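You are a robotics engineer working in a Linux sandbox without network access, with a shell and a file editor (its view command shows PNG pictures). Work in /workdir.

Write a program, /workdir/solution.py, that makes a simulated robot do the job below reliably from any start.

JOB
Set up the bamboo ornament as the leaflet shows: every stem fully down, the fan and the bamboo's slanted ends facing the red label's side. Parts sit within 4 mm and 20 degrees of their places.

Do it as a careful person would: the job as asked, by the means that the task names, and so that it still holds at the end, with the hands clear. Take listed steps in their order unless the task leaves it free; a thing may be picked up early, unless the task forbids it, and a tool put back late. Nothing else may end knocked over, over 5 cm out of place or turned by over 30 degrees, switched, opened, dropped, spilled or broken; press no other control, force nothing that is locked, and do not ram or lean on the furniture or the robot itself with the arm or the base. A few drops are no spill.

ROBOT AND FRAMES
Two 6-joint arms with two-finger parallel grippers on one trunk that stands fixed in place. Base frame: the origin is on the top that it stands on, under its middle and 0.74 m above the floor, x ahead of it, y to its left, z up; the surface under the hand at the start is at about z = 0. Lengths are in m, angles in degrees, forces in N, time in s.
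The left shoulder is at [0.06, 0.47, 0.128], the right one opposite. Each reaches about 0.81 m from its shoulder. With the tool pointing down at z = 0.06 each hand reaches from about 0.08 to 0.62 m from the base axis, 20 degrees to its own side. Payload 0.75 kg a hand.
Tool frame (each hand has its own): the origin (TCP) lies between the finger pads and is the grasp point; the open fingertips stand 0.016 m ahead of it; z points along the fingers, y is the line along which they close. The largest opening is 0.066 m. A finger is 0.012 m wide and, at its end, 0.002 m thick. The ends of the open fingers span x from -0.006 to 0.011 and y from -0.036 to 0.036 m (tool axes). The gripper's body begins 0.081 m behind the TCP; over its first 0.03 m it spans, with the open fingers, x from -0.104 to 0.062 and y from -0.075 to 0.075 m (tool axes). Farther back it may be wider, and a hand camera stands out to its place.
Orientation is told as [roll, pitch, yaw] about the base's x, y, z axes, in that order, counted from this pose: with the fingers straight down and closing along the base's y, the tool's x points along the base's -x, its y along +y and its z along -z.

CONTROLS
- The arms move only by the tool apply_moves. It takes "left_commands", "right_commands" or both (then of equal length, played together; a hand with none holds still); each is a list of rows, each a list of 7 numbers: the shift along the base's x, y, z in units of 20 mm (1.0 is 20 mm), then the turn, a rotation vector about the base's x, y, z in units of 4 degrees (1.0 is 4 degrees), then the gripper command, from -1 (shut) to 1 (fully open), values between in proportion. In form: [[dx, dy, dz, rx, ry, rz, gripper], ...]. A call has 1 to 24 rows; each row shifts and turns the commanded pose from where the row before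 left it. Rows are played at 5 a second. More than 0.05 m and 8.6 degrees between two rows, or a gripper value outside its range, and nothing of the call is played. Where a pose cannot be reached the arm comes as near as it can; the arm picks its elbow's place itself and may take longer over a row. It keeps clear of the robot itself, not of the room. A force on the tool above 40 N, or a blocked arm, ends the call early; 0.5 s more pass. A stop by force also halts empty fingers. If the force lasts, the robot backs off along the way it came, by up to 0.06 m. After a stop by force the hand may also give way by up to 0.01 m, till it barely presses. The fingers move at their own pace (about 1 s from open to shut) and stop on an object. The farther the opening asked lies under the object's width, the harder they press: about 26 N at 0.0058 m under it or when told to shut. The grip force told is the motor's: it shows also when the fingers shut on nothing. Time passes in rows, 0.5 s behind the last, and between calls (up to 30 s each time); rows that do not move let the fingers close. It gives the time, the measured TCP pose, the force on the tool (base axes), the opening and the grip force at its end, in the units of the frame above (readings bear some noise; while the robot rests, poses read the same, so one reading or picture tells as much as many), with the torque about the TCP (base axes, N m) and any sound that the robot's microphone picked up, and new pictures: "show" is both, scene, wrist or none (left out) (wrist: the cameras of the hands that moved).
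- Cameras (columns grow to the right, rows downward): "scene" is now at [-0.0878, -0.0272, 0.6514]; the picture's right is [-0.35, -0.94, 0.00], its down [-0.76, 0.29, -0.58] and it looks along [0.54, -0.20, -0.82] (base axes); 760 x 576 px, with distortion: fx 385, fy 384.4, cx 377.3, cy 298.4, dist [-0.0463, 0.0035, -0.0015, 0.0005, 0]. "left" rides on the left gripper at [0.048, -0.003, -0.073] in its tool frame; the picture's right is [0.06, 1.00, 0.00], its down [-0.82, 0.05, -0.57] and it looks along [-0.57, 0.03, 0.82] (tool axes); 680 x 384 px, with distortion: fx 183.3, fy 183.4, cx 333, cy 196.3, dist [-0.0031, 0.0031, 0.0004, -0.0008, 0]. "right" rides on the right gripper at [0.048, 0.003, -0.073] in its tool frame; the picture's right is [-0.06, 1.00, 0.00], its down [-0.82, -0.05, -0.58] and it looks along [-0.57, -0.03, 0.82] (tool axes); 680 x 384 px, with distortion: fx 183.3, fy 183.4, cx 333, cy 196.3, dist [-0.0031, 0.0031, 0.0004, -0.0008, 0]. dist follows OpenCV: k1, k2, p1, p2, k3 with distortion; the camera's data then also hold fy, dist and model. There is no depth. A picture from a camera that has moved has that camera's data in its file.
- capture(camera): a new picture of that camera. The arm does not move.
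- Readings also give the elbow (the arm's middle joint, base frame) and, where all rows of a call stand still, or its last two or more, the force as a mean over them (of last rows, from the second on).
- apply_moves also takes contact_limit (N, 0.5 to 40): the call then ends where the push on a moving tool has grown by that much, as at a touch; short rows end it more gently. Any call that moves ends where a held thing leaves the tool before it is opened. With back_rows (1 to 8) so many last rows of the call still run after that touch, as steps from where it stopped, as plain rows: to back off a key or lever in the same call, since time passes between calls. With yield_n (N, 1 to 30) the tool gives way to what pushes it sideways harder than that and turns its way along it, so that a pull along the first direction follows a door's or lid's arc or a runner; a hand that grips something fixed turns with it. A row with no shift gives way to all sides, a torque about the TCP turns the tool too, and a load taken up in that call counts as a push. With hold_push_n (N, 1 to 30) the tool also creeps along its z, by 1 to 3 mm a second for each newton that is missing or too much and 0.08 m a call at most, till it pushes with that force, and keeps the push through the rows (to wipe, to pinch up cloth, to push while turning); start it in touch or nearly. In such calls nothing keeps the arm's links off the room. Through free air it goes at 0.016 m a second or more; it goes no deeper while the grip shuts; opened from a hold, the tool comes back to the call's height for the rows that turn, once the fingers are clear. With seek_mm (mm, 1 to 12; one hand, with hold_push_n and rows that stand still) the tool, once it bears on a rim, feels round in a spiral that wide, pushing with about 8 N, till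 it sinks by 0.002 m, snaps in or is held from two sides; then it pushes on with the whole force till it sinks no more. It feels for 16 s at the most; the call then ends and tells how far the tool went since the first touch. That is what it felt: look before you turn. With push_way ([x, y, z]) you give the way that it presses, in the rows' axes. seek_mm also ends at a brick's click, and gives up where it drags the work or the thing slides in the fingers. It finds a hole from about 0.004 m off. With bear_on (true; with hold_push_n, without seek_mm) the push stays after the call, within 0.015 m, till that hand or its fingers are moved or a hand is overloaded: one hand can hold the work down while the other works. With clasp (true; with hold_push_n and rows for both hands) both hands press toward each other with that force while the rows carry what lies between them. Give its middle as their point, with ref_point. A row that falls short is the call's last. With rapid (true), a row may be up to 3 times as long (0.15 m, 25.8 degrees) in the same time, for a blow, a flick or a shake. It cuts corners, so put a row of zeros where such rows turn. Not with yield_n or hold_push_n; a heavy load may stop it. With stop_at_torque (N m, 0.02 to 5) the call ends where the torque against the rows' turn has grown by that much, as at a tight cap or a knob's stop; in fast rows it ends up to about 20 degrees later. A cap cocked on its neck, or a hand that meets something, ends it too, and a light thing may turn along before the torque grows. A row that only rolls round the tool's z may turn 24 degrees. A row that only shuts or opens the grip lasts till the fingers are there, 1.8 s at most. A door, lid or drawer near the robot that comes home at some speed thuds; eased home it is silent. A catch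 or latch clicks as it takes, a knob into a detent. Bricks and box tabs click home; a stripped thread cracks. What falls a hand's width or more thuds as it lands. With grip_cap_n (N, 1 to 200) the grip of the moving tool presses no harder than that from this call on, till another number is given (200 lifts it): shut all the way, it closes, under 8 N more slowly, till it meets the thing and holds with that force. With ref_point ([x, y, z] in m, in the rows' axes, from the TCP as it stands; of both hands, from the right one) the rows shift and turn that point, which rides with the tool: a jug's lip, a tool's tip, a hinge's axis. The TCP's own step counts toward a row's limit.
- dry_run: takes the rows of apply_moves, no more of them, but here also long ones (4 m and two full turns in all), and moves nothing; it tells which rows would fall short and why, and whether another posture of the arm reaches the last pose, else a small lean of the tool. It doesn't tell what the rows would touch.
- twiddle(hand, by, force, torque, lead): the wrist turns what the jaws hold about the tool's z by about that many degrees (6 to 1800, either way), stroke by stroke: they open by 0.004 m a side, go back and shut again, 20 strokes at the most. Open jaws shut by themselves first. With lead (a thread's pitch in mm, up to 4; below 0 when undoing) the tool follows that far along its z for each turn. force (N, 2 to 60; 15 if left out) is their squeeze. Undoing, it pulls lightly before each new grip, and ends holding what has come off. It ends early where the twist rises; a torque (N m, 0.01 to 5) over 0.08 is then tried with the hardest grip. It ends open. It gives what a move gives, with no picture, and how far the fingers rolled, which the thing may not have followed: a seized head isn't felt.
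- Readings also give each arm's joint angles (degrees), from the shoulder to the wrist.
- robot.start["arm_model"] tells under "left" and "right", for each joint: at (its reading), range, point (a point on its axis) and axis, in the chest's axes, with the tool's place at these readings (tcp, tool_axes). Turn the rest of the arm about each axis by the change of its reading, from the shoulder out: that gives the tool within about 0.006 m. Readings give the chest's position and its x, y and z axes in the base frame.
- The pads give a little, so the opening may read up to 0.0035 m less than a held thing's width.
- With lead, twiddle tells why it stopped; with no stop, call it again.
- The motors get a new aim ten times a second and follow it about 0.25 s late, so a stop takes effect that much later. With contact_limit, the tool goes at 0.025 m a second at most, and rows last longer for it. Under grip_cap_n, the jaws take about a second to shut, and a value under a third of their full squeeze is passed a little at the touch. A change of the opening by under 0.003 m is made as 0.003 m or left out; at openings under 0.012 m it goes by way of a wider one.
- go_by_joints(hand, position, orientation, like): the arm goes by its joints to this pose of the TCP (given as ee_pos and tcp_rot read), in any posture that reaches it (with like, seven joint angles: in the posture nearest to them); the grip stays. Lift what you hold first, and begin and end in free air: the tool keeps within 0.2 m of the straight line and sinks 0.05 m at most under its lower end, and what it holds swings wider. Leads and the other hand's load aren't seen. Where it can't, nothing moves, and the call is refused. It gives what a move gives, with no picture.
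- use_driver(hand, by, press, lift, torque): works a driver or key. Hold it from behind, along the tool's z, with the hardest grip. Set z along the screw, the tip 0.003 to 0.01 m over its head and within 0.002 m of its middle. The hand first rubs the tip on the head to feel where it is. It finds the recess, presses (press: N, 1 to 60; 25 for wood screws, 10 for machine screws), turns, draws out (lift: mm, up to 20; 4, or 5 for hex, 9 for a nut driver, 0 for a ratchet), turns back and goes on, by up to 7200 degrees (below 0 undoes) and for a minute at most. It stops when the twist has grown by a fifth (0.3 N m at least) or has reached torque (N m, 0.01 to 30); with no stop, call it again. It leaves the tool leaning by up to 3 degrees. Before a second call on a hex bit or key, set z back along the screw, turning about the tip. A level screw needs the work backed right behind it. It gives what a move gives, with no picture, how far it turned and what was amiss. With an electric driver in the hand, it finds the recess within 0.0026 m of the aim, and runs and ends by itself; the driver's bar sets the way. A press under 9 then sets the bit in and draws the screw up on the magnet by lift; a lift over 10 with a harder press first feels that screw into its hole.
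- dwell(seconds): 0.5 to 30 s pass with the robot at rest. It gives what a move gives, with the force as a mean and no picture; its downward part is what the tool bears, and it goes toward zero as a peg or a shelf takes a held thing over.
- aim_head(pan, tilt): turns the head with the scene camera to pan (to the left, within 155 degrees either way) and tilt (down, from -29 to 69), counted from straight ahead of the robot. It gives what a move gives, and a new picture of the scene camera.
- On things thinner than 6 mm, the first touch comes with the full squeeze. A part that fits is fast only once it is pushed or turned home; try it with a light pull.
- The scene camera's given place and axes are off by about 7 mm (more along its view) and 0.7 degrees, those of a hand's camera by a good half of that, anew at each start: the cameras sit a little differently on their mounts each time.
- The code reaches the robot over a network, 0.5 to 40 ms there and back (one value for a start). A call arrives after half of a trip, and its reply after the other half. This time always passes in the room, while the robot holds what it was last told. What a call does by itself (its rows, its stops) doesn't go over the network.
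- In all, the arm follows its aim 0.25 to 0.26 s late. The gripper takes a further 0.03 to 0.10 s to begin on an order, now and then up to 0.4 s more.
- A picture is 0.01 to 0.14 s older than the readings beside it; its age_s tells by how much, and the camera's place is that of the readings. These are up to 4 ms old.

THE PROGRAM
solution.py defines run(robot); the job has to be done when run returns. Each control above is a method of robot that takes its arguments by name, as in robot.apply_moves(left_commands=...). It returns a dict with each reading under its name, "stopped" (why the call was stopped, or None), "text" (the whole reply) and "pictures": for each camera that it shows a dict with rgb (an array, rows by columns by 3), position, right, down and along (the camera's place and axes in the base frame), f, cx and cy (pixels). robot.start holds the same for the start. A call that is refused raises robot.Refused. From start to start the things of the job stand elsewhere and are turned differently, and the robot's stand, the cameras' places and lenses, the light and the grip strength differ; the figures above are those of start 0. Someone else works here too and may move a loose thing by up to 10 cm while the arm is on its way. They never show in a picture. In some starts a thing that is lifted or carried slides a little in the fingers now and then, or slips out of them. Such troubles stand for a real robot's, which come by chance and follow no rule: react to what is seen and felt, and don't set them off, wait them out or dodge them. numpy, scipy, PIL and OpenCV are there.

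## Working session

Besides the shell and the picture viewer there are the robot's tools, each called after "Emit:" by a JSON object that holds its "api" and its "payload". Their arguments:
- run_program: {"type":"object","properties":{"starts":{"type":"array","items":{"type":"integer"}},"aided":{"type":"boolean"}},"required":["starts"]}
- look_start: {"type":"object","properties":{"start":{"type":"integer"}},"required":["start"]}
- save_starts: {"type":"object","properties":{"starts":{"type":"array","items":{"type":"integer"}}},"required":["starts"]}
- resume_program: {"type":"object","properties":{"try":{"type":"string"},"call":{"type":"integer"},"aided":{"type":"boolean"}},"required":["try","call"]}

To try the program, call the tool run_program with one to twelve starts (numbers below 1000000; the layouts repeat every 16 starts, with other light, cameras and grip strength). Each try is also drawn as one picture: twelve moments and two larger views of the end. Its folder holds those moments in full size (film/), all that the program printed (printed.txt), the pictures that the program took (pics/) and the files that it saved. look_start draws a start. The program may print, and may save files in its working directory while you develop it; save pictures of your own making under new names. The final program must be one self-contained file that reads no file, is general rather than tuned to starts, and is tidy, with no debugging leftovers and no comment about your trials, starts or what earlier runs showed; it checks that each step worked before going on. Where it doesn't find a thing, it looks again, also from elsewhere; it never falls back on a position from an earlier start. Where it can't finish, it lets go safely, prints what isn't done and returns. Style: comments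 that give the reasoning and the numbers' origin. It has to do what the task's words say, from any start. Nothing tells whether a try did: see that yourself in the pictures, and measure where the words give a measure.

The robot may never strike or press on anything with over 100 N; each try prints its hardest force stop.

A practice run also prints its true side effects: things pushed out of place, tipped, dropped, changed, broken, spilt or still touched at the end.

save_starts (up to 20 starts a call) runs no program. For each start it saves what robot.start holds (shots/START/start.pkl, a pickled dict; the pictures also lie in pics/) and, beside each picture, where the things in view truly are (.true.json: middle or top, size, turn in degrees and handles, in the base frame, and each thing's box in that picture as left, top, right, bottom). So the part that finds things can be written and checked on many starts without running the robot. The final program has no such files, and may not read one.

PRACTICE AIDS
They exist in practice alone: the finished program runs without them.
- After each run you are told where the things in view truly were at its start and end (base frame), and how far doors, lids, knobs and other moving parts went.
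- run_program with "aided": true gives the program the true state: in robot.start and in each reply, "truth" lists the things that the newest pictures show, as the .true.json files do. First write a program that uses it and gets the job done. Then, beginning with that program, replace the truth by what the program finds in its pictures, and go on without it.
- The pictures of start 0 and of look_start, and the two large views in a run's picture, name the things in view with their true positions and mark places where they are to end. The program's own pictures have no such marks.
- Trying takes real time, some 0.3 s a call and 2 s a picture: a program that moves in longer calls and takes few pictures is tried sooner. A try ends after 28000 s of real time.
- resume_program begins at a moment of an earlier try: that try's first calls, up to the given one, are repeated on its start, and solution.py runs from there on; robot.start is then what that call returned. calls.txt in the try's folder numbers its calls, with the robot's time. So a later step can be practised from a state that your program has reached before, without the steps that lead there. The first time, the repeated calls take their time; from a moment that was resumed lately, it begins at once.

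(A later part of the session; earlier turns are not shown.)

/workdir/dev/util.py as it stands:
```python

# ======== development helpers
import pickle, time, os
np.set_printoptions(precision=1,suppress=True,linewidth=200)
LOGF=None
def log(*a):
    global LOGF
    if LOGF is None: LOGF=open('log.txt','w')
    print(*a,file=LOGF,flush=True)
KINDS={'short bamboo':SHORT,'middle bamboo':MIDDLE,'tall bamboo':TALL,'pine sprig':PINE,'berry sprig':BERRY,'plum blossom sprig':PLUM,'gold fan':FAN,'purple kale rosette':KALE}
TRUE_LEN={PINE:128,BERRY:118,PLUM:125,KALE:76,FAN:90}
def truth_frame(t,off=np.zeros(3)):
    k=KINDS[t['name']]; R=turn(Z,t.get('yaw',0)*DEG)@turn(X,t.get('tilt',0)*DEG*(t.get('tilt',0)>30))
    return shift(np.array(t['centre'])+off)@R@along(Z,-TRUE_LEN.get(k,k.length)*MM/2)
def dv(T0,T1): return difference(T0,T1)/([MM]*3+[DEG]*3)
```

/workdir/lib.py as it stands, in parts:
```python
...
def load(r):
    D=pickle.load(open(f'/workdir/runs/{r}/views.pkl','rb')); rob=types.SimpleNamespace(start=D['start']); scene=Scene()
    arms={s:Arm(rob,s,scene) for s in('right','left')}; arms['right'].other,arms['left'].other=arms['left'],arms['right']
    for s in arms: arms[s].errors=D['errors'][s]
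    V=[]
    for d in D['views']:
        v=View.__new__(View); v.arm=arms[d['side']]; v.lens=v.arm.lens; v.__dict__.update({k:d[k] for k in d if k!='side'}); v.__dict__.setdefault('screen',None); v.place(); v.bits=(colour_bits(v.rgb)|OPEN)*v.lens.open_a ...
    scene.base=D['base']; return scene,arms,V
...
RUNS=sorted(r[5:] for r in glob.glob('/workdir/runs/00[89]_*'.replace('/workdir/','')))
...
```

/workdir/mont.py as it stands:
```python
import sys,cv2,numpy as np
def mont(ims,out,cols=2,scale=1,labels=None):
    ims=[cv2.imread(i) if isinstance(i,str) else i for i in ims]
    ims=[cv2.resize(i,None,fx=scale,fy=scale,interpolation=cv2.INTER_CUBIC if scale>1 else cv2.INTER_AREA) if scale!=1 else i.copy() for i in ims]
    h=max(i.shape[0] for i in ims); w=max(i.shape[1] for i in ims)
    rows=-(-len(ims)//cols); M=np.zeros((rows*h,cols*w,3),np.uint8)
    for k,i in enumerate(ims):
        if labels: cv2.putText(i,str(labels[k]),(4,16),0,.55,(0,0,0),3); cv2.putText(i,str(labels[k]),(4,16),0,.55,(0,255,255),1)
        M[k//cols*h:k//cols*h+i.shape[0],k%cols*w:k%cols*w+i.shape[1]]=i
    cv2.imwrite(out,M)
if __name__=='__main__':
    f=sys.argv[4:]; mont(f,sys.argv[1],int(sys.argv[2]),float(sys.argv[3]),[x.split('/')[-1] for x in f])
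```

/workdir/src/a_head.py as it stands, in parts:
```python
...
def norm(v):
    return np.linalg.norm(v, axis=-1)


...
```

View /workdir/v/a.png

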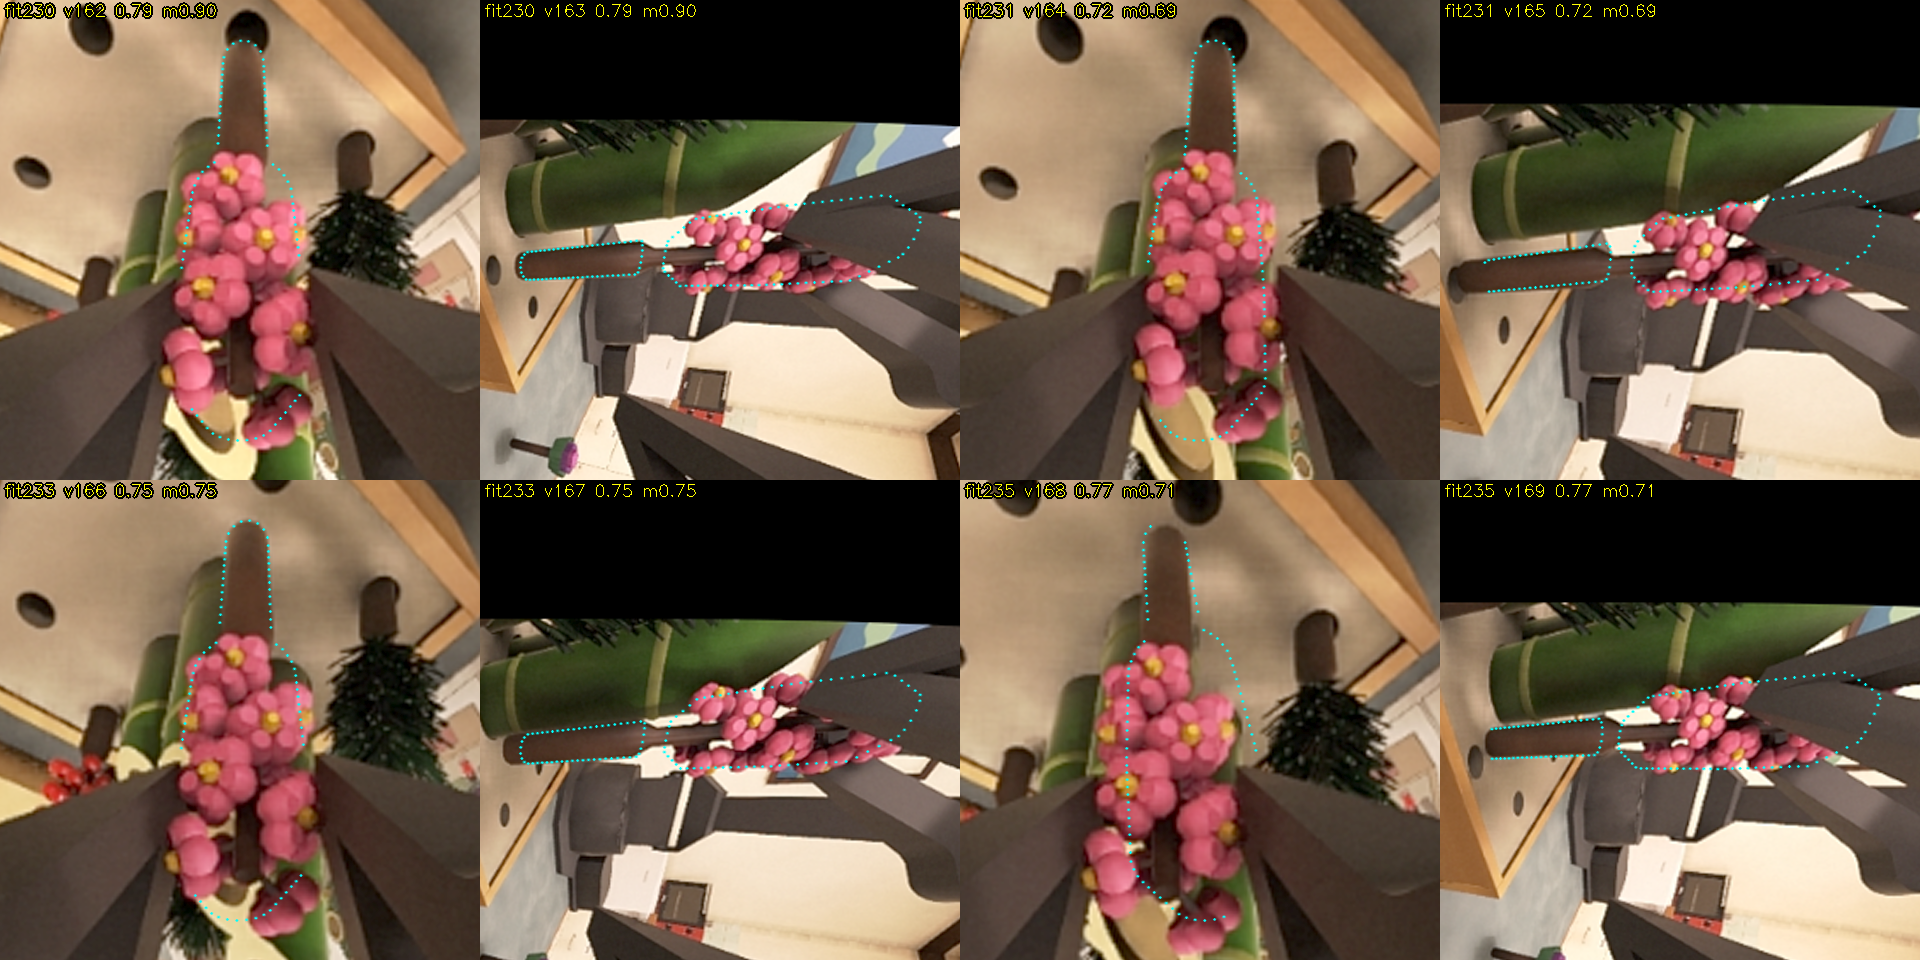

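```bash
cd /workdir && cat > t43.py <<'EOF'
from lib import *
for r in RUNS+['012_start0','012_start15']:
    D=pickle.load(open(f'runs/{r}/views.pkl','rb')); last={}
    for n,v in enumerate(D['views'][:60 if r<'012' else 100]):
        for t in v['truth'] or []:
            nm=t['name']; c=np.array(t['centre'])
            if nm=='pine sprig':
                ks=[k for k in last if k.startswith('pine')]
                k=min(ks,key=lambda k:norm(last[k][0]-c),default=None)
                nm=k if k and (norm(last[k][0]-c)<.012 or len(ks)==2) else f'pine{len(ks)}'
            if nm in last and norm(last[nm][0]-c)>.008 and (r<'012' or c[2]-last[nm][0][2]<.003 and abs(c[2]-last[nm][0][2])<.003): print(r,nm,'view',last[nm][1],'->',n,v['tag'],v['side'],last[nm][0]*1000,c*1000,last[nm][2],t.get('yaw'),'tcp',v['reading'][1][:3,3]*1000)
            last[nm]=(c,n,t.get('yaw'))
EOF
python t43.py | cut -c1-220
```

```text
008_start32 yellow plug view 5 -> 5 survey right [330. 336.   7.] [330. 216.   7.] -90.0 -90.0 tcp [352.  -86.  274.3]
008_start32 yellow plug view 5 -> 6 survey right [330. 216.   7.] [330. 336.   7.] -90.0 -90.0 tcp [ 329.3 -344.3  275.1]
008_start32 yellow plug view 8 -> 9 survey right [330. 336.   7.] [330. 216.   7.] -90.0 -90.0 tcp [341.3 -35.6 254.6]
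008_start32 yellow plug view 9 -> 9 survey right [330. 216.   7.] [330. 336.   7.] -90.0 -90.0 tcp [341.3 -35.6 254.6]
008_start32 yellow plug view 9 -> 10 survey left [330. 336.   7.] [330. 216.   7.] -90.0 -90.0 tcp [237.2 -84.2 281.5]
008_start32 yellow plug view 11 -> 11 survey left [330. 216.   7.] [330. 336.   7.] -90.0 -90.0 tcp [263.5  30.4 278.4]
008_start32 yellow plug view 11 -> 12 survey left [330. 336.   7.] [330. 216.   7.] -90.0 -90.0 tcp [254.7 -20.5 240.9]
008_start32 yellow plug view 12 -> 12 survey left [330. 216.   7.] [330. 336.   7.] -90.0 -90.0 tcp [254.7 -20.5 240.9]
008_start32 yellow plug view 12 -> 13 survey left [330. 336.   7.] [330. 216.   7.] -90.0 -90.0 tcp [ 332.1 -110.4  259.1]
008_start32 yellow plug view 14 -> 14 survey left [330. 216.   7.] [330. 336.   7.] -90.0 -90.0 tcp [303.9 -10.4 248.1]
008_start32 yellow plug view 14 -> 15 survey left [330. 336.   7.] [330. 216.   7.] -90.0 -90.0 tcp [184.7 -37.6 284.6]
008_start32 yellow plug view 17 -> 17 close short bamboo left [330. 216.   7.] [330. 336.   7.] -90.0 -90.0 tcp [243.4  69.4 166.4]
008_start32 yellow plug view 17 -> 18 close short bamboo left [330. 336.   7.] [330. 216.   7.] -90.0 -90.0 tcp [393.8  79.2 167.4]
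008_start32 yellow plug view 18 -> 18 close short bamboo left [330. 216.   7.] [330. 336.   7.] -90.0 -90.0 tcp [393.8  79.2 167.4]
008_start32 yellow plug view 18 -> 19 close middle bamboo left [330. 336.   7.] [330. 216.   7.] -90.0 -90.0 tcp [361.6  84.2 194.8]
008_start32 yellow plug view 19 -> 19 close middle bamboo left [330. 216.   7.] [330. 336.   7.] -90.0 -90.0 tcp [361.6  84.2 194.8]
008_start32 yellow plug view 19 -> 20 close middle bamboo left [330. 336.   7.] [330. 216.   7.] -90.0 -90.0 tcp [275.9  31.9 197.1]
008_start32 yellow plug view 20 -> 20 close middle bamboo left [330. 216.   7.] [330. 336.   7.] -90.0 -90.0 tcp [275.9  31.9 197.1]
008_start32 yellow plug view 20 -> 21 close tall bamboo left [330. 336.   7.] [330. 216.   7.] -90.0 -90.0 tcp [302.  205.6 203.9]
008_start32 yellow plug view 21 -> 21 close tall bamboo left [330. 216.   7.] [330. 336.   7.] -90.0 -90.0 tcp [302.  205.6 203.9]
008_start32 yellow plug view 21 -> 22 close tall bamboo left [330. 336.   7.] [330. 216.   7.] -90.0 -90.0 tcp [264.3 104.  195. ]
008_start32 yellow plug view 22 -> 22 close tall bamboo left [330. 216.   7.] [330. 336.   7.] -90.0 -90.0 tcp [264.3 104.  195. ]
008_start32 yellow plug view 22 -> 23 close kale rosette left [330. 336.   7.] [330. 216.   7.] -90.0 -90.0 tcp [166.2  94.4  98.4]
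008_start32 yellow plug view 23 -> 23 close kale rosette left [330. 216.   7.] [330. 336.   7.] -90.0 -90.0 tcp [166.2  94.4  98.4]
008_start32 yellow plug view 23 -> 24 close kale rosette left [330. 336.   7.] [330. 216.   7.] -90.0 -90.0 tcp [179.7 193.7 138.1]
008_start32 yellow plug view 24 -> 24 close kale rosette left [330. 216.   7.] [330. 336.   7.] -90.0 -90.0 tcp [179.7 193.7 138.1]
008_start32 yellow plug view 24 -> 25 close gold fan left [330. 336.   7.] [330. 216.   7.] -90.0 -90.0 tcp [249.9   4.5 114.1]
008_start32 yellow plug view 25 -> 25 close gold fan left [330. 216.   7.] [330. 336.   7.] -90.0 -90.0 tcp [249.9   4.5 114.1]
008_start32 yellow plug view 25 -> 26 close gold fan left [330. 336.   7.] [330. 216.   7.] -90.0 -90.0 tcp [175.7  55.7 119. ]
008_start32 yellow plug view 26 -> 26 close gold fan left [330. 216.   7.] [330. 336.   7.] -90.0 -90.0 tcp [175.7  55.7 119. ]
008_start32 pine0 view 26 -> 27 close pine sprig right [ 382. -340.   15.] [ 396. -259.   15.] 10.0 172.0 tcp [ 382.9 -354.8   87. ]
008_start32 pine0 view 27 -> 28 close pine sprig right [ 396. -259.   15.] [ 396. -249.   15.] 172.0 171.0 tcp [ 395.1 -360.9   86.9]
008_start32 yellow plug view 31 -> 31 close plum blossom sprig right [330. 336.   7.] [330. 216.   7.] -90.0 -90.0 tcp [ 179.6 -422.2  198.8]
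008_start32 yellow plug view 31 -> 32 close plum blossom sprig right [330. 216.   7.] [330. 336.   7.] -90.0 -90.0 tcp [ 315.2 -391.5  158.8]
008_start33 yellow plug view 2 -> 3 survey right [380. 286.   7.] [380. 166.   7.] -90.0 -90.0 tcp [ 241.5 -116.   243.4]
008_start33 yellow plug view 3 -> 3 survey right [380. 166.   7.] [380. 286.   7.] -90.0 -90.0 tcp [ 241.5 -116.   243.4]
008_start33 yellow plug view 4 -> 5 survey right [380. 286.   7.] [380. 166.   7.] -90.0 -90.0 tcp [ 317.  -159.3  237.3]
008_start33 yellow plug view 5 -> 5 survey right [380. 166.   7.] [380. 286.   7.] -90.0 -90.0 tcp [ 317.  -159.3  237.3]
008_start33 yellow plug view 7 -> 7 survey right [380. 286.   7.] [380. 166.   7.] -90.0 -90.0 tcp [ 239.6 -148.   262.7]
008_start33 yellow plug view 8 -> 8 survey right [380. 166.   7.] [380. 286.   7.] -90.0 -90.0 tcp [ 321.4 -169.5  229.3]
008_start33 yellow plug view 9 -> 10 survey left [380. 286.   7.] [380. 166.   7.] -90.0 -90.0 tcp [380.1  54.  253.5]
008_start33 yellow plug view 10 -> 10 survey left [380. 166.   7.] [380. 286.   7.] -90.0 -90.0 tcp [380.1  54.  253.5]
008_start33 yellow plug view 10 -> 11 survey left [380. 286.   7.] [380. 166.   7.] -90.0 -90.0 tcp [250.1 -81.1 245.2]
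008_start33 yellow plug view 11 -> 11 survey left [380. 166.   7.] [380. 286.   7.] -90.0 -90.0 tcp [250.1 -81.1 245.2]
008_start33 yellow plug view 11 -> 12 survey left [380. 286.   7.] [380. 166.   7.] -90.0 -90.0 tcp [174.3 -55.3 279.3]
008_start33 yellow plug view 13 -> 13 survey left [380. 166.   7.] [380. 286.   7.] -90.0 -90.0 tcp [227.1 -46.1 238.8]
008_start33 yellow plug view 13 -> 14 survey left [380. 286.   7.] [380. 166.   7.] -90.0 -90.0 tcp [206.4 -95.2 288.4]
008_start33 yellow plug view 16 -> 16 survey left [380. 166.   7.] [380. 286.   7.] -90.0 -90.0 tcp [376.9  98.3 252.4]
008_start33 yellow plug view 16 -> 17 close short bamboo left [380. 286.   7.] [380. 166.   7.] -90.0 -90.0 tcp [306.9   7.1 170.9]
008_start33 yellow plug view 17 -> 17 close short bamboo left [380. 166.   7.] [380. 286.   7.] -90.0 -90.0 tcp [306.9   7.1 170.9]
008_start33 yellow plug view 17 -> 18 close short bamboo left [380. 286.   7.] [380. 166.   7.] -90.0 -90.0 tcp [297.6 110.9 156.7]
008_start33 yellow plug view 18 -> 18 close short bamboo left [380. 166.   7.] [380. 286.   7.] -90.0 -90.0 tcp [297.6 110.9 156.7]
008_start33 yellow plug view 18 -> 19 close middle bamboo left [380. 286.   7.] [380. 166.   7.] -90.0 -90.0 tcp [324.5 -21.8 186.2]
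008_start33 yellow plug view 19 -> 19 close middle bamboo left [380. 166.   7.] [380. 286.   7.] -90.0 -90.0 tcp [324.5 -21.8 186.2]
008_start33 yellow plug view 19 -> 20 close middle bamboo left [380. 286.   7.] [380. 166.   7.] -90.0 -90.0 tcp [324.  -24.2 143.2]
008_start33 yellow plug view 20 -> 20 close middle bamboo left [380. 166.   7.] [380. 286.   7.] -90.0 -90.0 tcp [324.  -24.2 143.2]
008_start33 yellow plug view 20 -> 21 close tall bamboo left [380. 286.   7.] [380. 166.   7.] -90.0 -90.0 tcp [328.1  84.1 207.4]
008_start33 yellow plug view 21 -> 21 close tall bamboo left [380. 166.   7.] [380. 286.   7.] -90.0 -90.0 tcp [328.1  84.1 207.4]
008_start33 yellow plug view 21 -> 22 close tall bamboo left [380. 286.   7.] [380. 166.   7.] -90.0 -90.0 tcp [378.5 160.3 206.5]
008_start33 yellow plug view 22 -> 22 close tall bamboo left [380. 166.   7.] [380. 286.   7.] -90.0 -90.0 tcp [378.5 160.3 206.5]
008_start33 yellow plug view 22 -> 23 close gold fan left [380. 286.   7.] [380. 166.   7.] -90.0 -90.0 tcp [269.6  -8.5 134.2]
008_start33 yellow plug view 23 -> 23 close gold fan left [380. 166.   7.] [380. 286.   7.] -90.0 -90.0 tcp [269.6  -8.5 134.2]
008_start33 yellow plug view 23 -> 24 close gold fan left [380. 286.   7.] [380. 166.   7.] -90.0 -90.0 tcp [236.7  37.7 147.9]
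008_start33 yellow plug view 24 -> 24 close gold fan left [380. 166.   7.] [380. 286.   7.] -90.0 -90.0 tcp [236.7  37.7 147.9]
008_start33 yellow plug view 33 -> 34 close kale rosette right [380. 286.   7.] [380. 166.   7.] -90.0 -90.0 tcp [ 177.9 -118.2   96.3]
008_start34 yellow plug view 4 -> 5 survey right [330. 286.   7.] [330. 166.   7.] -90.0 -90.0 tcp [ 212.3 -143.7  229.8]
008_start34 yellow plug view 5 -> 5 survey right [330. 166.   7.] [330. 286.   7.] -90.0 -90.0 tcp [ 212.3 -143.7  229.8]
008_start34 yellow plug view 5 -> 6 survey right [330. 286.   7.] [330. 166.   7.] -90.0 -90.0 tcp [296.6 -66.8 290.4]
008_start34 yellow plug view 6 -> 6 survey right [330. 166.   7.] [330. 286.   7.] -90.0 -90.0 tcp [296.6 -66.8 290.4]
008_start34 yellow plug view 9 -> 10 survey left [330. 286.   7.] [330. 166.   7.] -90.0 -90.0 tcp [306.9 -45.  251. ]
008_start34 yellow plug view 10 -> 10 survey left [330. 166.   7.] [330. 286.   7.] -90.0 -90.0 tcp [306.9 -45.  251. ]
008_start34 yellow plug view 10 -> 11 survey left [330. 286.   7.] [330. 166.   7.] -90.0 -90.0 tcp [240.5  16.3 283.3]
008_start34 yellow plug view 11 -> 11 survey left [330. 166.   7.] [330. 286.   7.] -90.0 -90.0 tcp [240.5  16.3 283.3]
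008_start34 yellow plug view 11 -> 12 survey left [330. 286.   7.] [330. 166.   7.] -90.0 -90.0 tcp [196.1  -7.7 245.5]
008_start34 yellow plug view 12 -> 12 survey left [330. 166.   7.] [330. 286.   7.] -90.0 -90.0 tcp [196.1  -7.7 245.5]
008_start34 yellow plug view 12 -> 13 survey left [330. 286.   7.] [330. 166.   7.] -90.0 -90.0 tcp [211.5  28.  314.8]
008_start34 yellow plug view 13 -> 13 survey left [330. 166.   7.] [330. 286.   7.] -90.0 -90.0 tcp [211.5  28.  314.8]
008_start34 yellow plug view 13 -> 14 survey left [330. 286.   7.] [330. 166.   7.] -90.0 -90.0 tcp [326.4   1.5 241.9]
008_start34 yellow plug view 14 -> 14 survey left [330. 166.   7.] [330. 286.   7.] -90.0 -90.0 tcp [326.4   1.5 241.9]
008_start34 yellow plug view 14 -> 15 survey left [330. 286.   7.] [330. 166.   7.] -90.0 -90.0 tcp [327.5 -53.1 249.9]
008_start34 yellow plug view 15 -> 15 survey left [330. 166.   7.] [330. 286.   7.] -90.0 -90.0 tcp [327.5 -53.1 249.9]
008_start34 yellow plug view 15 -> 16 survey left [330. 286.   7.] [330. 166.   7.] -90.0 -90.0 tcp [164.8 -34.7 269.4]
008_start34 yellow plug view 16 -> 16 survey left [330. 166.   7.] [330. 286.   7.] -90.0 -90.0 tcp [164.8 -34.7 269.4]
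008_start34 yellow plug view 16 -> 17 close short bamboo left [330. 286.   7.] [330. 166.   7.] -90.0 -90.0 tcp [352.6  37.6 141.1]
008_start34 yellow plug view 17 -> 17 close short bamboo left [330. 166.   7.] [330. 286.   7.] -90.0 -90.0 tcp [352.6  37.6 141.1]
008_start34 yellow plug view 17 -> 18 close middle bamboo left [330. 286.   7.] [330. 166.   7.] -90.0 -90.0 tcp [352.4   8.4 148.3]
008_start34 yellow plug view 18 -> 18 close middle bamboo left [330. 166.   7.] [330. 286.   7.] -90.0 -90.0 tcp [352.4   8.4 148.3]
008_start34 yellow plug view 18 -> 19 close middle bamboo left [330. 286.   7.] [330. 166.   7.] -90.0 -90.0 tcp [214.9 -10.1 188. ]
008_start34 yellow plug view 19 -> 19 close middle bamboo left [330. 166.   7.] [330. 286.   7.] -90.0 -90.0 tcp [214.9 -10.1 188. ]
008_start34 yellow plug view 19 -> 20 close tall bamboo left [330. 286.   7.] [330. 166.   7.] -90.0 -90.0 tcp [224.7 124.1 196. ]
008_start34 yellow plug view 20 -> 20 close tall bamboo left [330. 166.   7.] [330. 286.   7.] -90.0 -90.0 tcp [224.7 124.1 196. ]
008_start34 yellow plug view 20 -> 21 close tall bamboo left [330. 286.   7.] [330. 166.   7.] -90.0 -90.0 tcp [227.7  35.5 211.1]
008_start34 yellow plug view 21 -> 21 close tall bamboo left [330. 166.   7.] [330. 286.   7.] -90.0 -90.0 tcp [227.7  35.5 211.1]
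008_start34 yellow plug view 21 -> 22 close kale rosette left [330. 286.   7.] [330. 166.   7.] -90.0 -90.0 tcp [395.2  41.4 135.9]
008_start34 yellow plug view 22 -> 22 close kale rosette left [330. 166.   7.] [330. 286.   7.] -90.0 -90.0 tcp [395.2  41.4 135.9]
008_start34 yellow plug view 22 -> 23 close kale rosette left [330. 286.   7.] [330. 166.   7.] -90.0 -90.0 tcp [385.5  41.4 128.9]
008_start34 yellow plug view 23 -> 23 close kale rosette left [330. 166.   7.] [330. 286.   7.] -90.0 -90.0 tcp [385.5  41.4 128.9]
008_start34 yellow plug view 23 -> 24 close gold fan left [330. 286.   7.] [330. 166.   7.] -90.0 -90.0 tcp [ 90.   37.4 147.3]
008_start34 yellow plug view 24 -> 24 close gold fan left [330. 166.   7.] [330. 286.   7.] -90.0 -90.0 tcp [ 90.   37.4 147.3]
008_start34 yellow plug view 24 -> 25 close gold fan left [330. 286.   7.] [330. 166.   7.] -90.0 -90.0 tcp [261.4 -34.2 156.6]
008_start34 yellow plug view 25 -> 25 close gold fan left [330. 166.   7.] [330. 286.   7.] -90.0 -90.0 tcp [261.4 -34.2 156.6]
008_start35 yellow plug view 2 -> 2 survey right [380. 286.   7.] [380. 166.   7.] -90.0 -90.0 tcp [ 240.  -160.3  246.1]
008_start35 yellow plug view 2 -> 3 survey right [380. 166.   7.] [380. 286.   7.] -90.0 -90.0 tcp [ 147.8 -309.3  247.9]
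008_start35 yellow plug view 6 -> 7 survey right [380. 286.   7.] [380. 166.   7.] -90.0 -90.0 tcp [234.7  -6.9 236.1]
008_start35 yellow plug view 7 -> 7 survey right [380. 166.   7.] [380. 286.   7.] -90.0 -90.0 tcp [234.7  -6.9 236.1]
008_start35 yellow plug view 9 -> 10 survey left [380. 286.   7.] [380. 166.   7.] -90.0 -90.0 tcp [248.6 -16.6 261.4]
008_start35 yellow plug view 10 -> 10 survey left [380. 166.   7.] [380. 286.   7.] -90.0 -90.0 tcp [248.6 -16.6 261.4]
008_start35 yellow plug view 10 -> 11 survey left [380. 286.   7.] [380. 166.   7.] -90.0 -90.0 tcp [165.2 -60.3 251.4]
008_start35 yellow plug view 12 -> 12 survey left [380. 166.   7.] [380. 286.   7.] -90.0 -90.0 tcp [259.4 -26.5 248.5]
008_start35 yellow plug view 12 -> 13 survey left [380. 286.   7.] [380. 166.   7.] -90.0 -90.0 tcp [255.3 -16.4 263.8]
008_start35 yellow plug view 13 -> 13 survey left [380. 166.   7.] [380. 286.   7.] -90.0 -90.0 tcp [255.3 -16.4 263.8]
008_start35 yellow plug view 13 -> 14 survey left [380. 286.   7.] [380. 166.   7.] -90.0 -90.0 tcp [219.1  -0.3 256.5]
008_start35 yellow plug view 14 -> 14 survey left [380. 166.   7.] [380. 286.   7.] -90.0 -90.0 tcp [219.1  -0.3 256.5]
008_start35 yellow plug view 14 -> 15 survey left [380. 286.   7.] [380. 166.   7.] -90.0 -90.0 tcp [169.5  26.3 252.9]
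008_start35 yellow plug view 15 -> 15 survey left [380. 166.   7.] [380. 286.   7.] -90.0 -90.0 tcp [169.5  26.3 252.9]
008_start35 yellow plug view 15 -> 16 survey left [380. 286.   7.] [380. 166.   7.] -90.0 -90.0 tcp [163.1 -81.9 244.2]
008_start35 yellow plug view 17 -> 17 close short bamboo left [380. 166.   7.] [380. 286.   7.] -90.0 -90.0 tcp [292.4 104.6  74.4]
008_start35 yellow plug view 17 -> 18 close short bamboo left [380. 286.   7.] [380. 166.   7.] -90.0 -90.0 tcp [318.5  -6.6 170.7]
008_start35 yellow plug view 18 -> 18 close short bamboo left [380. 166.   7.] [380. 286.   7.] -90.0 -90.0 tcp [318.5  -6.6 170.7]
< truncated lines 120-691 >
... [ 358. -124.   99.] -160.0 -135.0 tcp [ 246.1 -170.3  132.3]
012_start0 pine0 view 95 -> 96 insert left [ 358. -124.   99.] [ 325. -220.   99.] -135.0 -160.0 tcp [193.2 -92.2 131.5]
012_start0 pine0 view 96 -> 96 insert left [ 325. -220.   99.] [ 358. -124.   99.] -160.0 -135.0 tcp [193.2 -92.2 131.5]
012_start0 pine0 view 96 -> 97 insert right [ 358. -124.   99.] [ 325. -220.   99.] -135.0 -160.0 tcp [ 244.6 -173.7  171.9]
012_start0 pine0 view 97 -> 97 insert right [ 325. -220.   99.] [ 358. -124.   99.] -160.0 -135.0 tcp [ 244.6 -173.7  171.9]
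012_start0 pine0 view 97 -> 98 insert left [ 358. -124.   99.] [ 325. -220.   99.] -135.0 -160.0 tcp [193.  -92.5 131.5]
012_start0 pine0 view 98 -> 98 insert left [ 325. -220.   99.] [ 358. -124.   99.] -160.0 -135.0 tcp [193.  -92.5 131.5]
012_start0 pine0 view 98 -> 99 pick left [ 358. -124.   99.] [ 325. -220.   99.] -135.0 -160.0 tcp [211.9 104.8 102.5]
012_start0 pine0 view 99 -> 99 pick left [ 325. -220.   99.] [ 358. -124.   99.] -160.0 -135.0 tcp [211.9 104.8 102.5]
012_start0 yellow plug view 99 -> 99 pick left [330. 216.   7.] [330. 336.   7.] -90.0 -90.0 tcp [211.9 104.8 102.5]
012_start15 yellow plug view 8 -> 9 survey left [330. 336.   7.] [330. 216.   7.] -90.0 -90.0 tcp [374.3  -2.7 228.3]
012_start15 yellow plug view 9 -> 9 survey left [330. 216.   7.] [330. 336.   7.] -90.0 -90.0 tcp [374.3  -2.7 228.3]
012_start15 yellow plug view 9 -> 10 survey left [330. 336.   7.] [330. 216.   7.] -90.0 -90.0 tcp [302.8  80.6 269. ]
012_start15 yellow plug view 10 -> 10 survey left [330. 216.   7.] [330. 336.   7.] -90.0 -90.0 tcp [302.8  80.6 269. ]
012_start15 yellow plug view 10 -> 11 survey left [330. 336.   7.] [330. 216.   7.] -90.0 -90.0 tcp [179.2 -82.7 258.4]
012_start15 yellow plug view 13 -> 13 survey left [330. 216.   7.] [330. 336.   7.] -90.0 -90.0 tcp [251.6  -4.2 253. ]
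012_start15 yellow plug view 13 -> 14 survey left [330. 336.   7.] [330. 216.   7.] -90.0 -90.0 tcp [208.4  15.3 287.7]
012_start15 yellow plug view 14 -> 14 survey left [330. 216.   7.] [330. 336.   7.] -90.0 -90.0 tcp [208.4  15.3 287.7]
012_start15 yellow plug view 14 -> 15 take_stock left [330. 336.   7.] [330. 216.   7.] -90.0 -90.0 tcp [192.7  59.3 186.3]
012_start15 yellow plug view 15 -> 15 take_stock left [330. 216.   7.] [330. 336.   7.] -90.0 -90.0 tcp [192.7  59.3 186.3]
012_start15 yellow plug view 15 -> 16 take_stock left [330. 336.   7.] [330. 216.   7.] -90.0 -90.0 tcp [195.4  -3.5 168.1]
012_start15 yellow plug view 16 -> 16 take_stock left [330. 216.   7.] [330. 336.   7.] -90.0 -90.0 tcp [195.4  -3.5 168.1]
012_start15 yellow plug view 17 -> 17 take_stock right [330. 336.   7.] [330. 216.   7.] -90.0 -90.0 tcp [ 274.  -624.5  210.8]
012_start15 yellow plug view 18 -> 18 pick right [330. 216.   7.] [330. 336.   7.] -90.0 -90.0 tcp [191.3  32.9 135.1]
012_start15 yellow plug view 19 -> 20 insert left [330. 336.   7.] [330. 216.   7.] -90.0 -90.0 tcp [288.2 -67.6 120.7]
012_start15 yellow plug view 20 -> 20 insert left [330. 216.   7.] [330. 336.   7.] -90.0 -90.0 tcp [288.2 -67.6 120.7]
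012_start15 yellow plug view 20 -> 21 insert right [330. 336.   7.] [330. 216.   7.] -90.0 -90.0 tcp [ 306.  -186.9  164.7]
012_start15 yellow plug view 21 -> 21 insert right [330. 216.   7.] [330. 336.   7.] -90.0 -90.0 tcp [ 306.  -186.9  164.7]
012_start15 yellow plug view 21 -> 22 insert left [330. 336.   7.] [330. 216.   7.] -90.0 -90.0 tcp [288.2 -68.1 121.3]
012_start15 yellow plug view 22 -> 22 insert left [330. 216.   7.] [330. 336.   7.] -90.0 -90.0 tcp [288.2 -68.1 121.3]
012_start15 yellow plug view 22 -> 23 insert right [330. 336.   7.] [330. 216.   7.] -90.0 -90.0 tcp [ 306.3 -187.6  135.1]
012_start15 yellow plug view 23 -> 23 insert right [330. 216.   7.] [330. 336.   7.] -90.0 -90.0 tcp [ 306.3 -187.6  135.1]
012_start15 yellow plug view 23 -> 24 insert left [330. 336.   7.] [330. 216.   7.] -90.0 -90.0 tcp [288.1 -69.2 121.8]
012_start15 yellow plug view 24 -> 24 insert left [330. 216.   7.] [330. 336.   7.] -90.0 -90.0 tcp [288.1 -69.2 121.8]
012_start15 yellow plug view 24 -> 25 insert right [330. 336.   7.] [330. 216.   7.] -90.0 -90.0 tcp [ 305.3 -190.4  173. ]
012_start15 yellow plug view 25 -> 25 insert right [330. 216.   7.] [330. 336.   7.] -90.0 -90.0 tcp [ 305.3 -190.4  173. ]
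012_start15 yellow plug view 25 -> 26 insert left [330. 336.   7.] [330. 216.   7.] -90.0 -90.0 tcp [288.5 -69.5 121.7]
012_start15 yellow plug view 26 -> 26 insert left [330. 216.   7.] [330. 336.   7.] -90.0 -90.0 tcp [288.5 -69.5 121.7]
012_start15 yellow plug view 28 -> 29 insert left [330. 336.   7.] [330. 216.   7.] -90.0 -90.0 tcp [285.9 -85.  152.1]
012_start15 yellow plug view 29 -> 29 insert left [330. 216.   7.] [330. 336.   7.] -90.0 -90.0 tcp [285.9 -85.  152.1]
012_start15 yellow plug view 29 -> 30 insert right [330. 336.   7.] [330. 216.   7.] -90.0 -90.0 tcp [ 304.8 -186.5  162.8]
012_start15 yellow plug view 30 -> 30 insert right [330. 216.   7.] [330. 336.   7.] -90.0 -90.0 tcp [ 304.8 -186.5  162.8]
012_start15 yellow plug view 30 -> 31 insert left [330. 336.   7.] [330. 216.   7.] -90.0 -90.0 tcp [285.1 -84.8 150.7]
012_start15 yellow plug view 31 -> 31 insert left [330. 216.   7.] [330. 336.   7.] -90.0 -90.0 tcp [285.1 -84.8 150.7]
012_start15 yellow plug view 31 -> 32 insert right [330. 336.   7.] [330. 216.   7.] -90.0 -90.0 tcp [ 304.9 -187.6  130.8]
012_start15 yellow plug view 32 -> 32 insert right [330. 216.   7.] [330. 336.   7.] -90.0 -90.0 tcp [ 304.9 -187.6  130.8]
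012_start15 yellow plug view 32 -> 33 insert left [330. 336.   7.] [330. 216.   7.] -90.0 -90.0 tcp [284.5 -84.8 149.1]
012_start15 yellow plug view 33 -> 33 insert left [330. 216.   7.] [330. 336.   7.] -90.0 -90.0 tcp [284.5 -84.8 149.1]
012_start15 yellow plug view 33 -> 34 insert right [330. 336.   7.] [330. 216.   7.] -90.0 -90.0 tcp [ 304.3 -189.7  169.8]
012_start15 yellow plug view 34 -> 34 insert right [330. 216.   7.] [330. 336.   7.] -90.0 -90.0 tcp [ 304.3 -189.7  169.8]
012_start15 yellow plug view 34 -> 35 insert left [330. 336.   7.] [330. 216.   7.] -90.0 -90.0 tcp [284.2 -84.8 148. ]
012_start15 yellow plug view 35 -> 35 insert left [330. 216.   7.] [330. 336.   7.] -90.0 -90.0 tcp [284.2 -84.8 148. ]
012_start15 yellow plug view 35 -> 36 pick right [330. 336.   7.] [330. 216.   7.] -90.0 -90.0 tcp [185.9 -16.3 165.3]
012_start15 yellow plug view 36 -> 36 pick right [330. 216.   7.] [330. 336.   7.] -90.0 -90.0 tcp [185.9 -16.3 165.3]
012_start15 yellow plug view 36 -> 37 search left [330. 336.   7.] [330. 216.   7.] -90.0 -90.0 tcp [239.1  35.3 208.7]
012_start15 yellow plug view 37 -> 37 search left [330. 216.   7.] [330. 336.   7.] -90.0 -90.0 tcp [239.1  35.3 208.7]
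012_start15 yellow plug view 38 -> 39 search right [330. 336.   7.] [330. 216.   7.] -90.0 -90.0 tcp [275.  -59.8 212.9]
012_start15 yellow plug view 39 -> 39 search right [330. 216.   7.] [330. 336.   7.] -90.0 -90.0 tcp [275.  -59.8 212.9]
012_start15 yellow plug view 39 -> 40 search left [330. 336.   7.] [330. 216.   7.] -90.0 -90.0 tcp [361.5 200.3 191.8]
012_start15 yellow plug view 40 -> 40 search left [330. 216.   7.] [330. 336.   7.] -90.0 -90.0 tcp [361.5 200.3 191.8]
012_start15 yellow plug view 41 -> 42 pick right [330. 336.   7.] [330. 216.   7.] -90.0 -90.0 tcp [187.6 -19.5 159.2]
012_start15 yellow plug view 42 -> 42 pick right [330. 216.   7.] [330. 336.   7.] -90.0 -90.0 tcp [187.6 -19.5 159.2]
012_start15 yellow plug view 43 -> 43 insert right [330. 336.   7.] [330. 216.   7.] -90.0 -90.0 tcp [ 304.3 -139.2  207.7]
012_start15 yellow plug view 54 -> 54 insert left [330. 216.   7.] [330. 336.   7.] -90.0 -90.0 tcp [254.2 -54.1 126.3]
012_start15 yellow plug view 54 -> 55 insert right [330. 336.   7.] [330. 216.   7.] -90.0 -90.0 tcp [ 304.7 -159.3  175.2]
012_start15 yellow plug view 55 -> 55 insert right [330. 216.   7.] [330. 336.   7.] -90.0 -90.0 tcp [ 304.7 -159.3  175.2]
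012_start15 yellow plug view 55 -> 56 insert left [330. 336.   7.] [330. 216.   7.] -90.0 -90.0 tcp [256.6 -54.6 128.2]
012_start15 yellow plug view 56 -> 56 insert left [330. 216.   7.] [330. 336.   7.] -90.0 -90.0 tcp [256.6 -54.6 128.2]
012_start15 yellow plug view 56 -> 57 insert right [330. 336.   7.] [330. 216.   7.] -90.0 -90.0 tcp [ 303.1 -152.5  188.2]
012_start15 yellow plug view 57 -> 57 insert right [330. 216.   7.] [330. 336.   7.] -90.0 -90.0 tcp [ 303.1 -152.5  188.2]
012_start15 yellow plug view 57 -> 58 insert left [330. 336.   7.] [330. 216.   7.] -90.0 -90.0 tcp [257.  -54.6 128.3]
012_start15 yellow plug view 58 -> 58 insert left [330. 216.   7.] [330. 336.   7.] -90.0 -90.0 tcp [257.  -54.6 128.3]
012_start15 yellow plug view 58 -> 59 insert right [330. 336.   7.] [330. 216.   7.] -90.0 -90.0 tcp [ 306.9 -152.2  174.3]
012_start15 yellow plug view 59 -> 59 insert right [330. 216.   7.] [330. 336.   7.] -90.0 -90.0 tcp [ 306.9 -152.2  174.3]
012_start15 yellow plug view 59 -> 60 insert left [330. 336.   7.] [330. 216.   7.] -90.0 -90.0 tcp [257.7 -54.4 128.3]
012_start15 yellow plug view 60 -> 60 insert left [330. 216.   7.] [330. 336.   7.] -90.0 -90.0 tcp [257.7 -54.4 128.3]
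012_start15 yellow plug view 61 -> 61 insert right [330. 336.   7.] [330. 216.   7.] -90.0 -90.0 tcp [ 307.8 -143.5  196.1]
012_start15 yellow plug view 62 -> 62 insert left [330. 216.   7.] [330. 336.   7.] -90.0 -90.0 tcp [281.5 -62.2  99.8]
012_start15 yellow plug view 62 -> 63 insert right [330. 336.   7.] [330. 216.   7.] -90.0 -90.0 tcp [ 303.5 -155.4  183.6]
012_start15 yellow plug view 63 -> 63 insert right [330. 216.   7.] [330. 336.   7.] -90.0 -90.0 tcp [ 303.5 -155.4  183.6]
012_start15 yellow plug view 63 -> 64 insert left [330. 336.   7.] [330. 216.   7.] -90.0 -90.0 tcp [281.1 -62.4  99.3]
012_start15 yellow plug view 64 -> 64 insert left [330. 216.   7.] [330. 336.   7.] -90.0 -90.0 tcp [281.1 -62.4  99.3]
012_start15 yellow plug view 64 -> 65 insert right [330. 336.   7.] [330. 216.   7.] -90.0 -90.0 tcp [ 298.7 -166.2  148.3]
012_start15 yellow plug view 65 -> 65 insert right [330. 216.   7.] [330. 336.   7.] -90.0 -90.0 tcp [ 298.7 -166.2  148.3]
012_start15 yellow plug view 65 -> 66 insert left [330. 336.   7.] [330. 216.   7.] -90.0 -90.0 tcp [279.8 -63.1  97.5]
012_start15 yellow plug view 66 -> 66 insert left [330. 216.   7.] [330. 336.   7.] -90.0 -90.0 tcp [279.8 -63.1  97.5]
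012_start15 yellow plug view 66 -> 67 search left [330. 336.   7.] [330. 216.   7.] -90.0 -90.0 tcp [295.6 217.6 212.7]
012_start15 yellow plug view 67 -> 67 search left [330. 216.   7.] [330. 336.   7.] -90.0 -90.0 tcp [295.6 217.6 212.7]
012_start15 yellow plug view 67 -> 68 search right [330. 336.   7.] [330. 216.   7.] -90.0 -90.0 tcp [283.6 -34.3 205.9]
012_start15 yellow plug view 68 -> 68 search right [330. 216.   7.] [330. 336.   7.] -90.0 -90.0 tcp [283.6 -34.3 205.9]
012_start15 yellow plug view 69 -> 70 search left [330. 336.   7.] [330. 216.   7.] -90.0 -90.0 tcp [201.4 103.7 191.9]
012_start15 yellow plug view 70 -> 70 search left [330. 216.   7.] [330. 336.   7.] -90.0 -90.0 tcp [201.4 103.7 191.9]
012_start15 yellow plug view 70 -> 71 search left [330. 336.   7.] [330. 216.   7.] -90.0 -90.0 tcp [442.7 122.2 185.4]
012_start15 yellow plug view 71 -> 71 search left [330. 216.   7.] [330. 336.   7.] -90.0 -90.0 tcp [442.7 122.2 185.4]
012_start15 yellow plug view 71 -> 72 search left [330. 336.   7.] [330. 216.   7.] -90.0 -90.0 tcp [383.5 112.2 198.9]
012_start15 yellow plug view 72 -> 72 search left [330. 216.   7.] [330. 336.   7.] -90.0 -90.0 tcp [383.5 112.2 198.9]
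012_start15 yellow plug view 72 -> 73 search right [330. 336.   7.] [330. 216.   7.] -90.0 -90.0 tcp [ 254.1 -106.1  194.3]
012_start15 yellow plug view 73 -> 73 search right [330. 216.   7.] [330. 336.   7.] -90.0 -90.0 tcp [ 254.1 -106.1  194.3]
012_start15 yellow plug view 74 -> 74 search right [330. 336.   7.] [330. 216.   7.] -90.0 -90.0 tcp [ 89.3 -91.5 153.4]
012_start15 yellow plug view 75 -> 75 search left [330. 216.   7.] [330. 336.   7.] -90.0 -90.0 tcp [314.5 226.9 191. ]
012_start15 yellow plug view 76 -> 77 pick left [330. 336.   7.] [330. 216.   7.] -90.0 -90.0 tcp [336.3  31.1  55.1]
012_start15 yellow plug view 77 -> 77 pick left [330. 216.   7.] [330. 336.   7.] -90.0 -90.0 tcp [336.3  31.1  55.1]
012_start15 yellow plug view 77 -> 78 insert left [330. 336.   7.] [330. 216.   7.] -90.0 -90.0 tcp [ 302.8 -147.4  209.1]
012_start15 yellow plug view 85 -> 86 pick right [330. 216.   7.] [330. 336.   7.] -90.0 -90.0 tcp [ 304.7 -141.5  195.5]
012_start15 yellow plug view 86 -> 86 pick right [330. 336.   7.] [330. 216.   7.] -90.0 -90.0 tcp [ 304.7 -141.5  195.5]
012_start15 yellow plug view 86 -> 87 insert right [330. 216.   7.] [330. 336.   7.] -90.0 -90.0 tcp [ 307.1 -140.4  212.2]
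012_start15 yellow plug view 87 -> 87 insert right [330. 336.   7.] [330. 216.   7.] -90.0 -90.0 tcp [ 307.1 -140.4  212.2]
012_start15 yellow plug view 88 -> 88 insert left [330. 216.   7.] [330. 336.   7.] -90.0 -90.0 tcp [324.3 -66.9  97. ]
012_start15 yellow plug view 88 -> 89 insert right [330. 336.   7.] [330. 216.   7.] -90.0 -90.0 tcp [ 305.5 -155.8  201.9]
012_start15 yellow plug view 89 -> 89 insert right [330. 216.   7.] [330. 336.   7.] -90.0 -90.0 tcp [ 305.5 -155.8  201.9]
012_start15 yellow plug view 89 -> 90 insert left [330. 336.   7.] [330. 216.   7.] -90.0 -90.0 tcp [323.9 -67.2  96.2]
012_start15 yellow plug view 90 -> 90 insert left [330. 216.   7.] [330. 336.   7.] -90.0 -90.0 tcp [323.9 -67.2  96.2]
012_start15 yellow plug view 90 -> 91 insert right [330. 336.   7.] [330. 216.   7.] -90.0 -90.0 tcp [ 302.  -152.8  164.1]
012_start15 yellow plug view 91 -> 91 insert right [330. 216.   7.] [330. 336.   7.] -90.0 -90.0 tcp [ 302.  -152.8  164.1]
012_start15 yellow plug view 91 -> 92 insert left [330. 336.   7.] [330. 216.   7.] -90.0 -90.0 tcp [323.4 -67.3  95. ]
012_start15 yellow plug view 92 -> 92 insert left [330. 216.   7.] [330. 336.   7.] -90.0 -90.0 tcp [323.4 -67.3  95. ]
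012_start15 yellow plug view 92 -> 93 insert right [330. 336.   7.] [330. 216.   7.] -90.0 -90.0 tcp [ 296.2 -150.1  203.7]
012_start15 yellow plug view 93 -> 93 insert right [330. 216.   7.] [330. 336.   7.] -90.0 -90.0 tcp [ 296.2 -150.1  203.7]
012_start15 yellow plug view 93 -> 94 insert left [330. 336.   7.] [330. 216.   7.] -90.0 -90.0 tcp [323.6 -67.5  94.5]
012_start15 yellow plug view 94 -> 94 insert left [330. 216.   7.] [330. 336.   7.] -90.0 -90.0 tcp [323.6 -67.5  94.5]
012_start15 yellow plug view 95 -> 95 pick right [330. 336.   7.] [330. 216.   7.] -90.0 -90.0 tcp [ 302.8 -146.6  197.1]
012_start15 yellow plug view 96 -> 96 search right [330. 216.   7.] [330. 336.   7.] -90.0 -90.0 tcp [ 293.5 -115.8  194.8]
012_start15 yellow plug view 97 -> 98 search left [330. 336.   7.] [330. 216.   7.] -90.0 -90.0 tcp [371.6  55.4 191.9]
012_start15 yellow plug view 98 -> 98 search left [330. 216.   7.] [330. 336.   7.] -90.0 -90.0 tcp [371.6  55.4 191.9]
```

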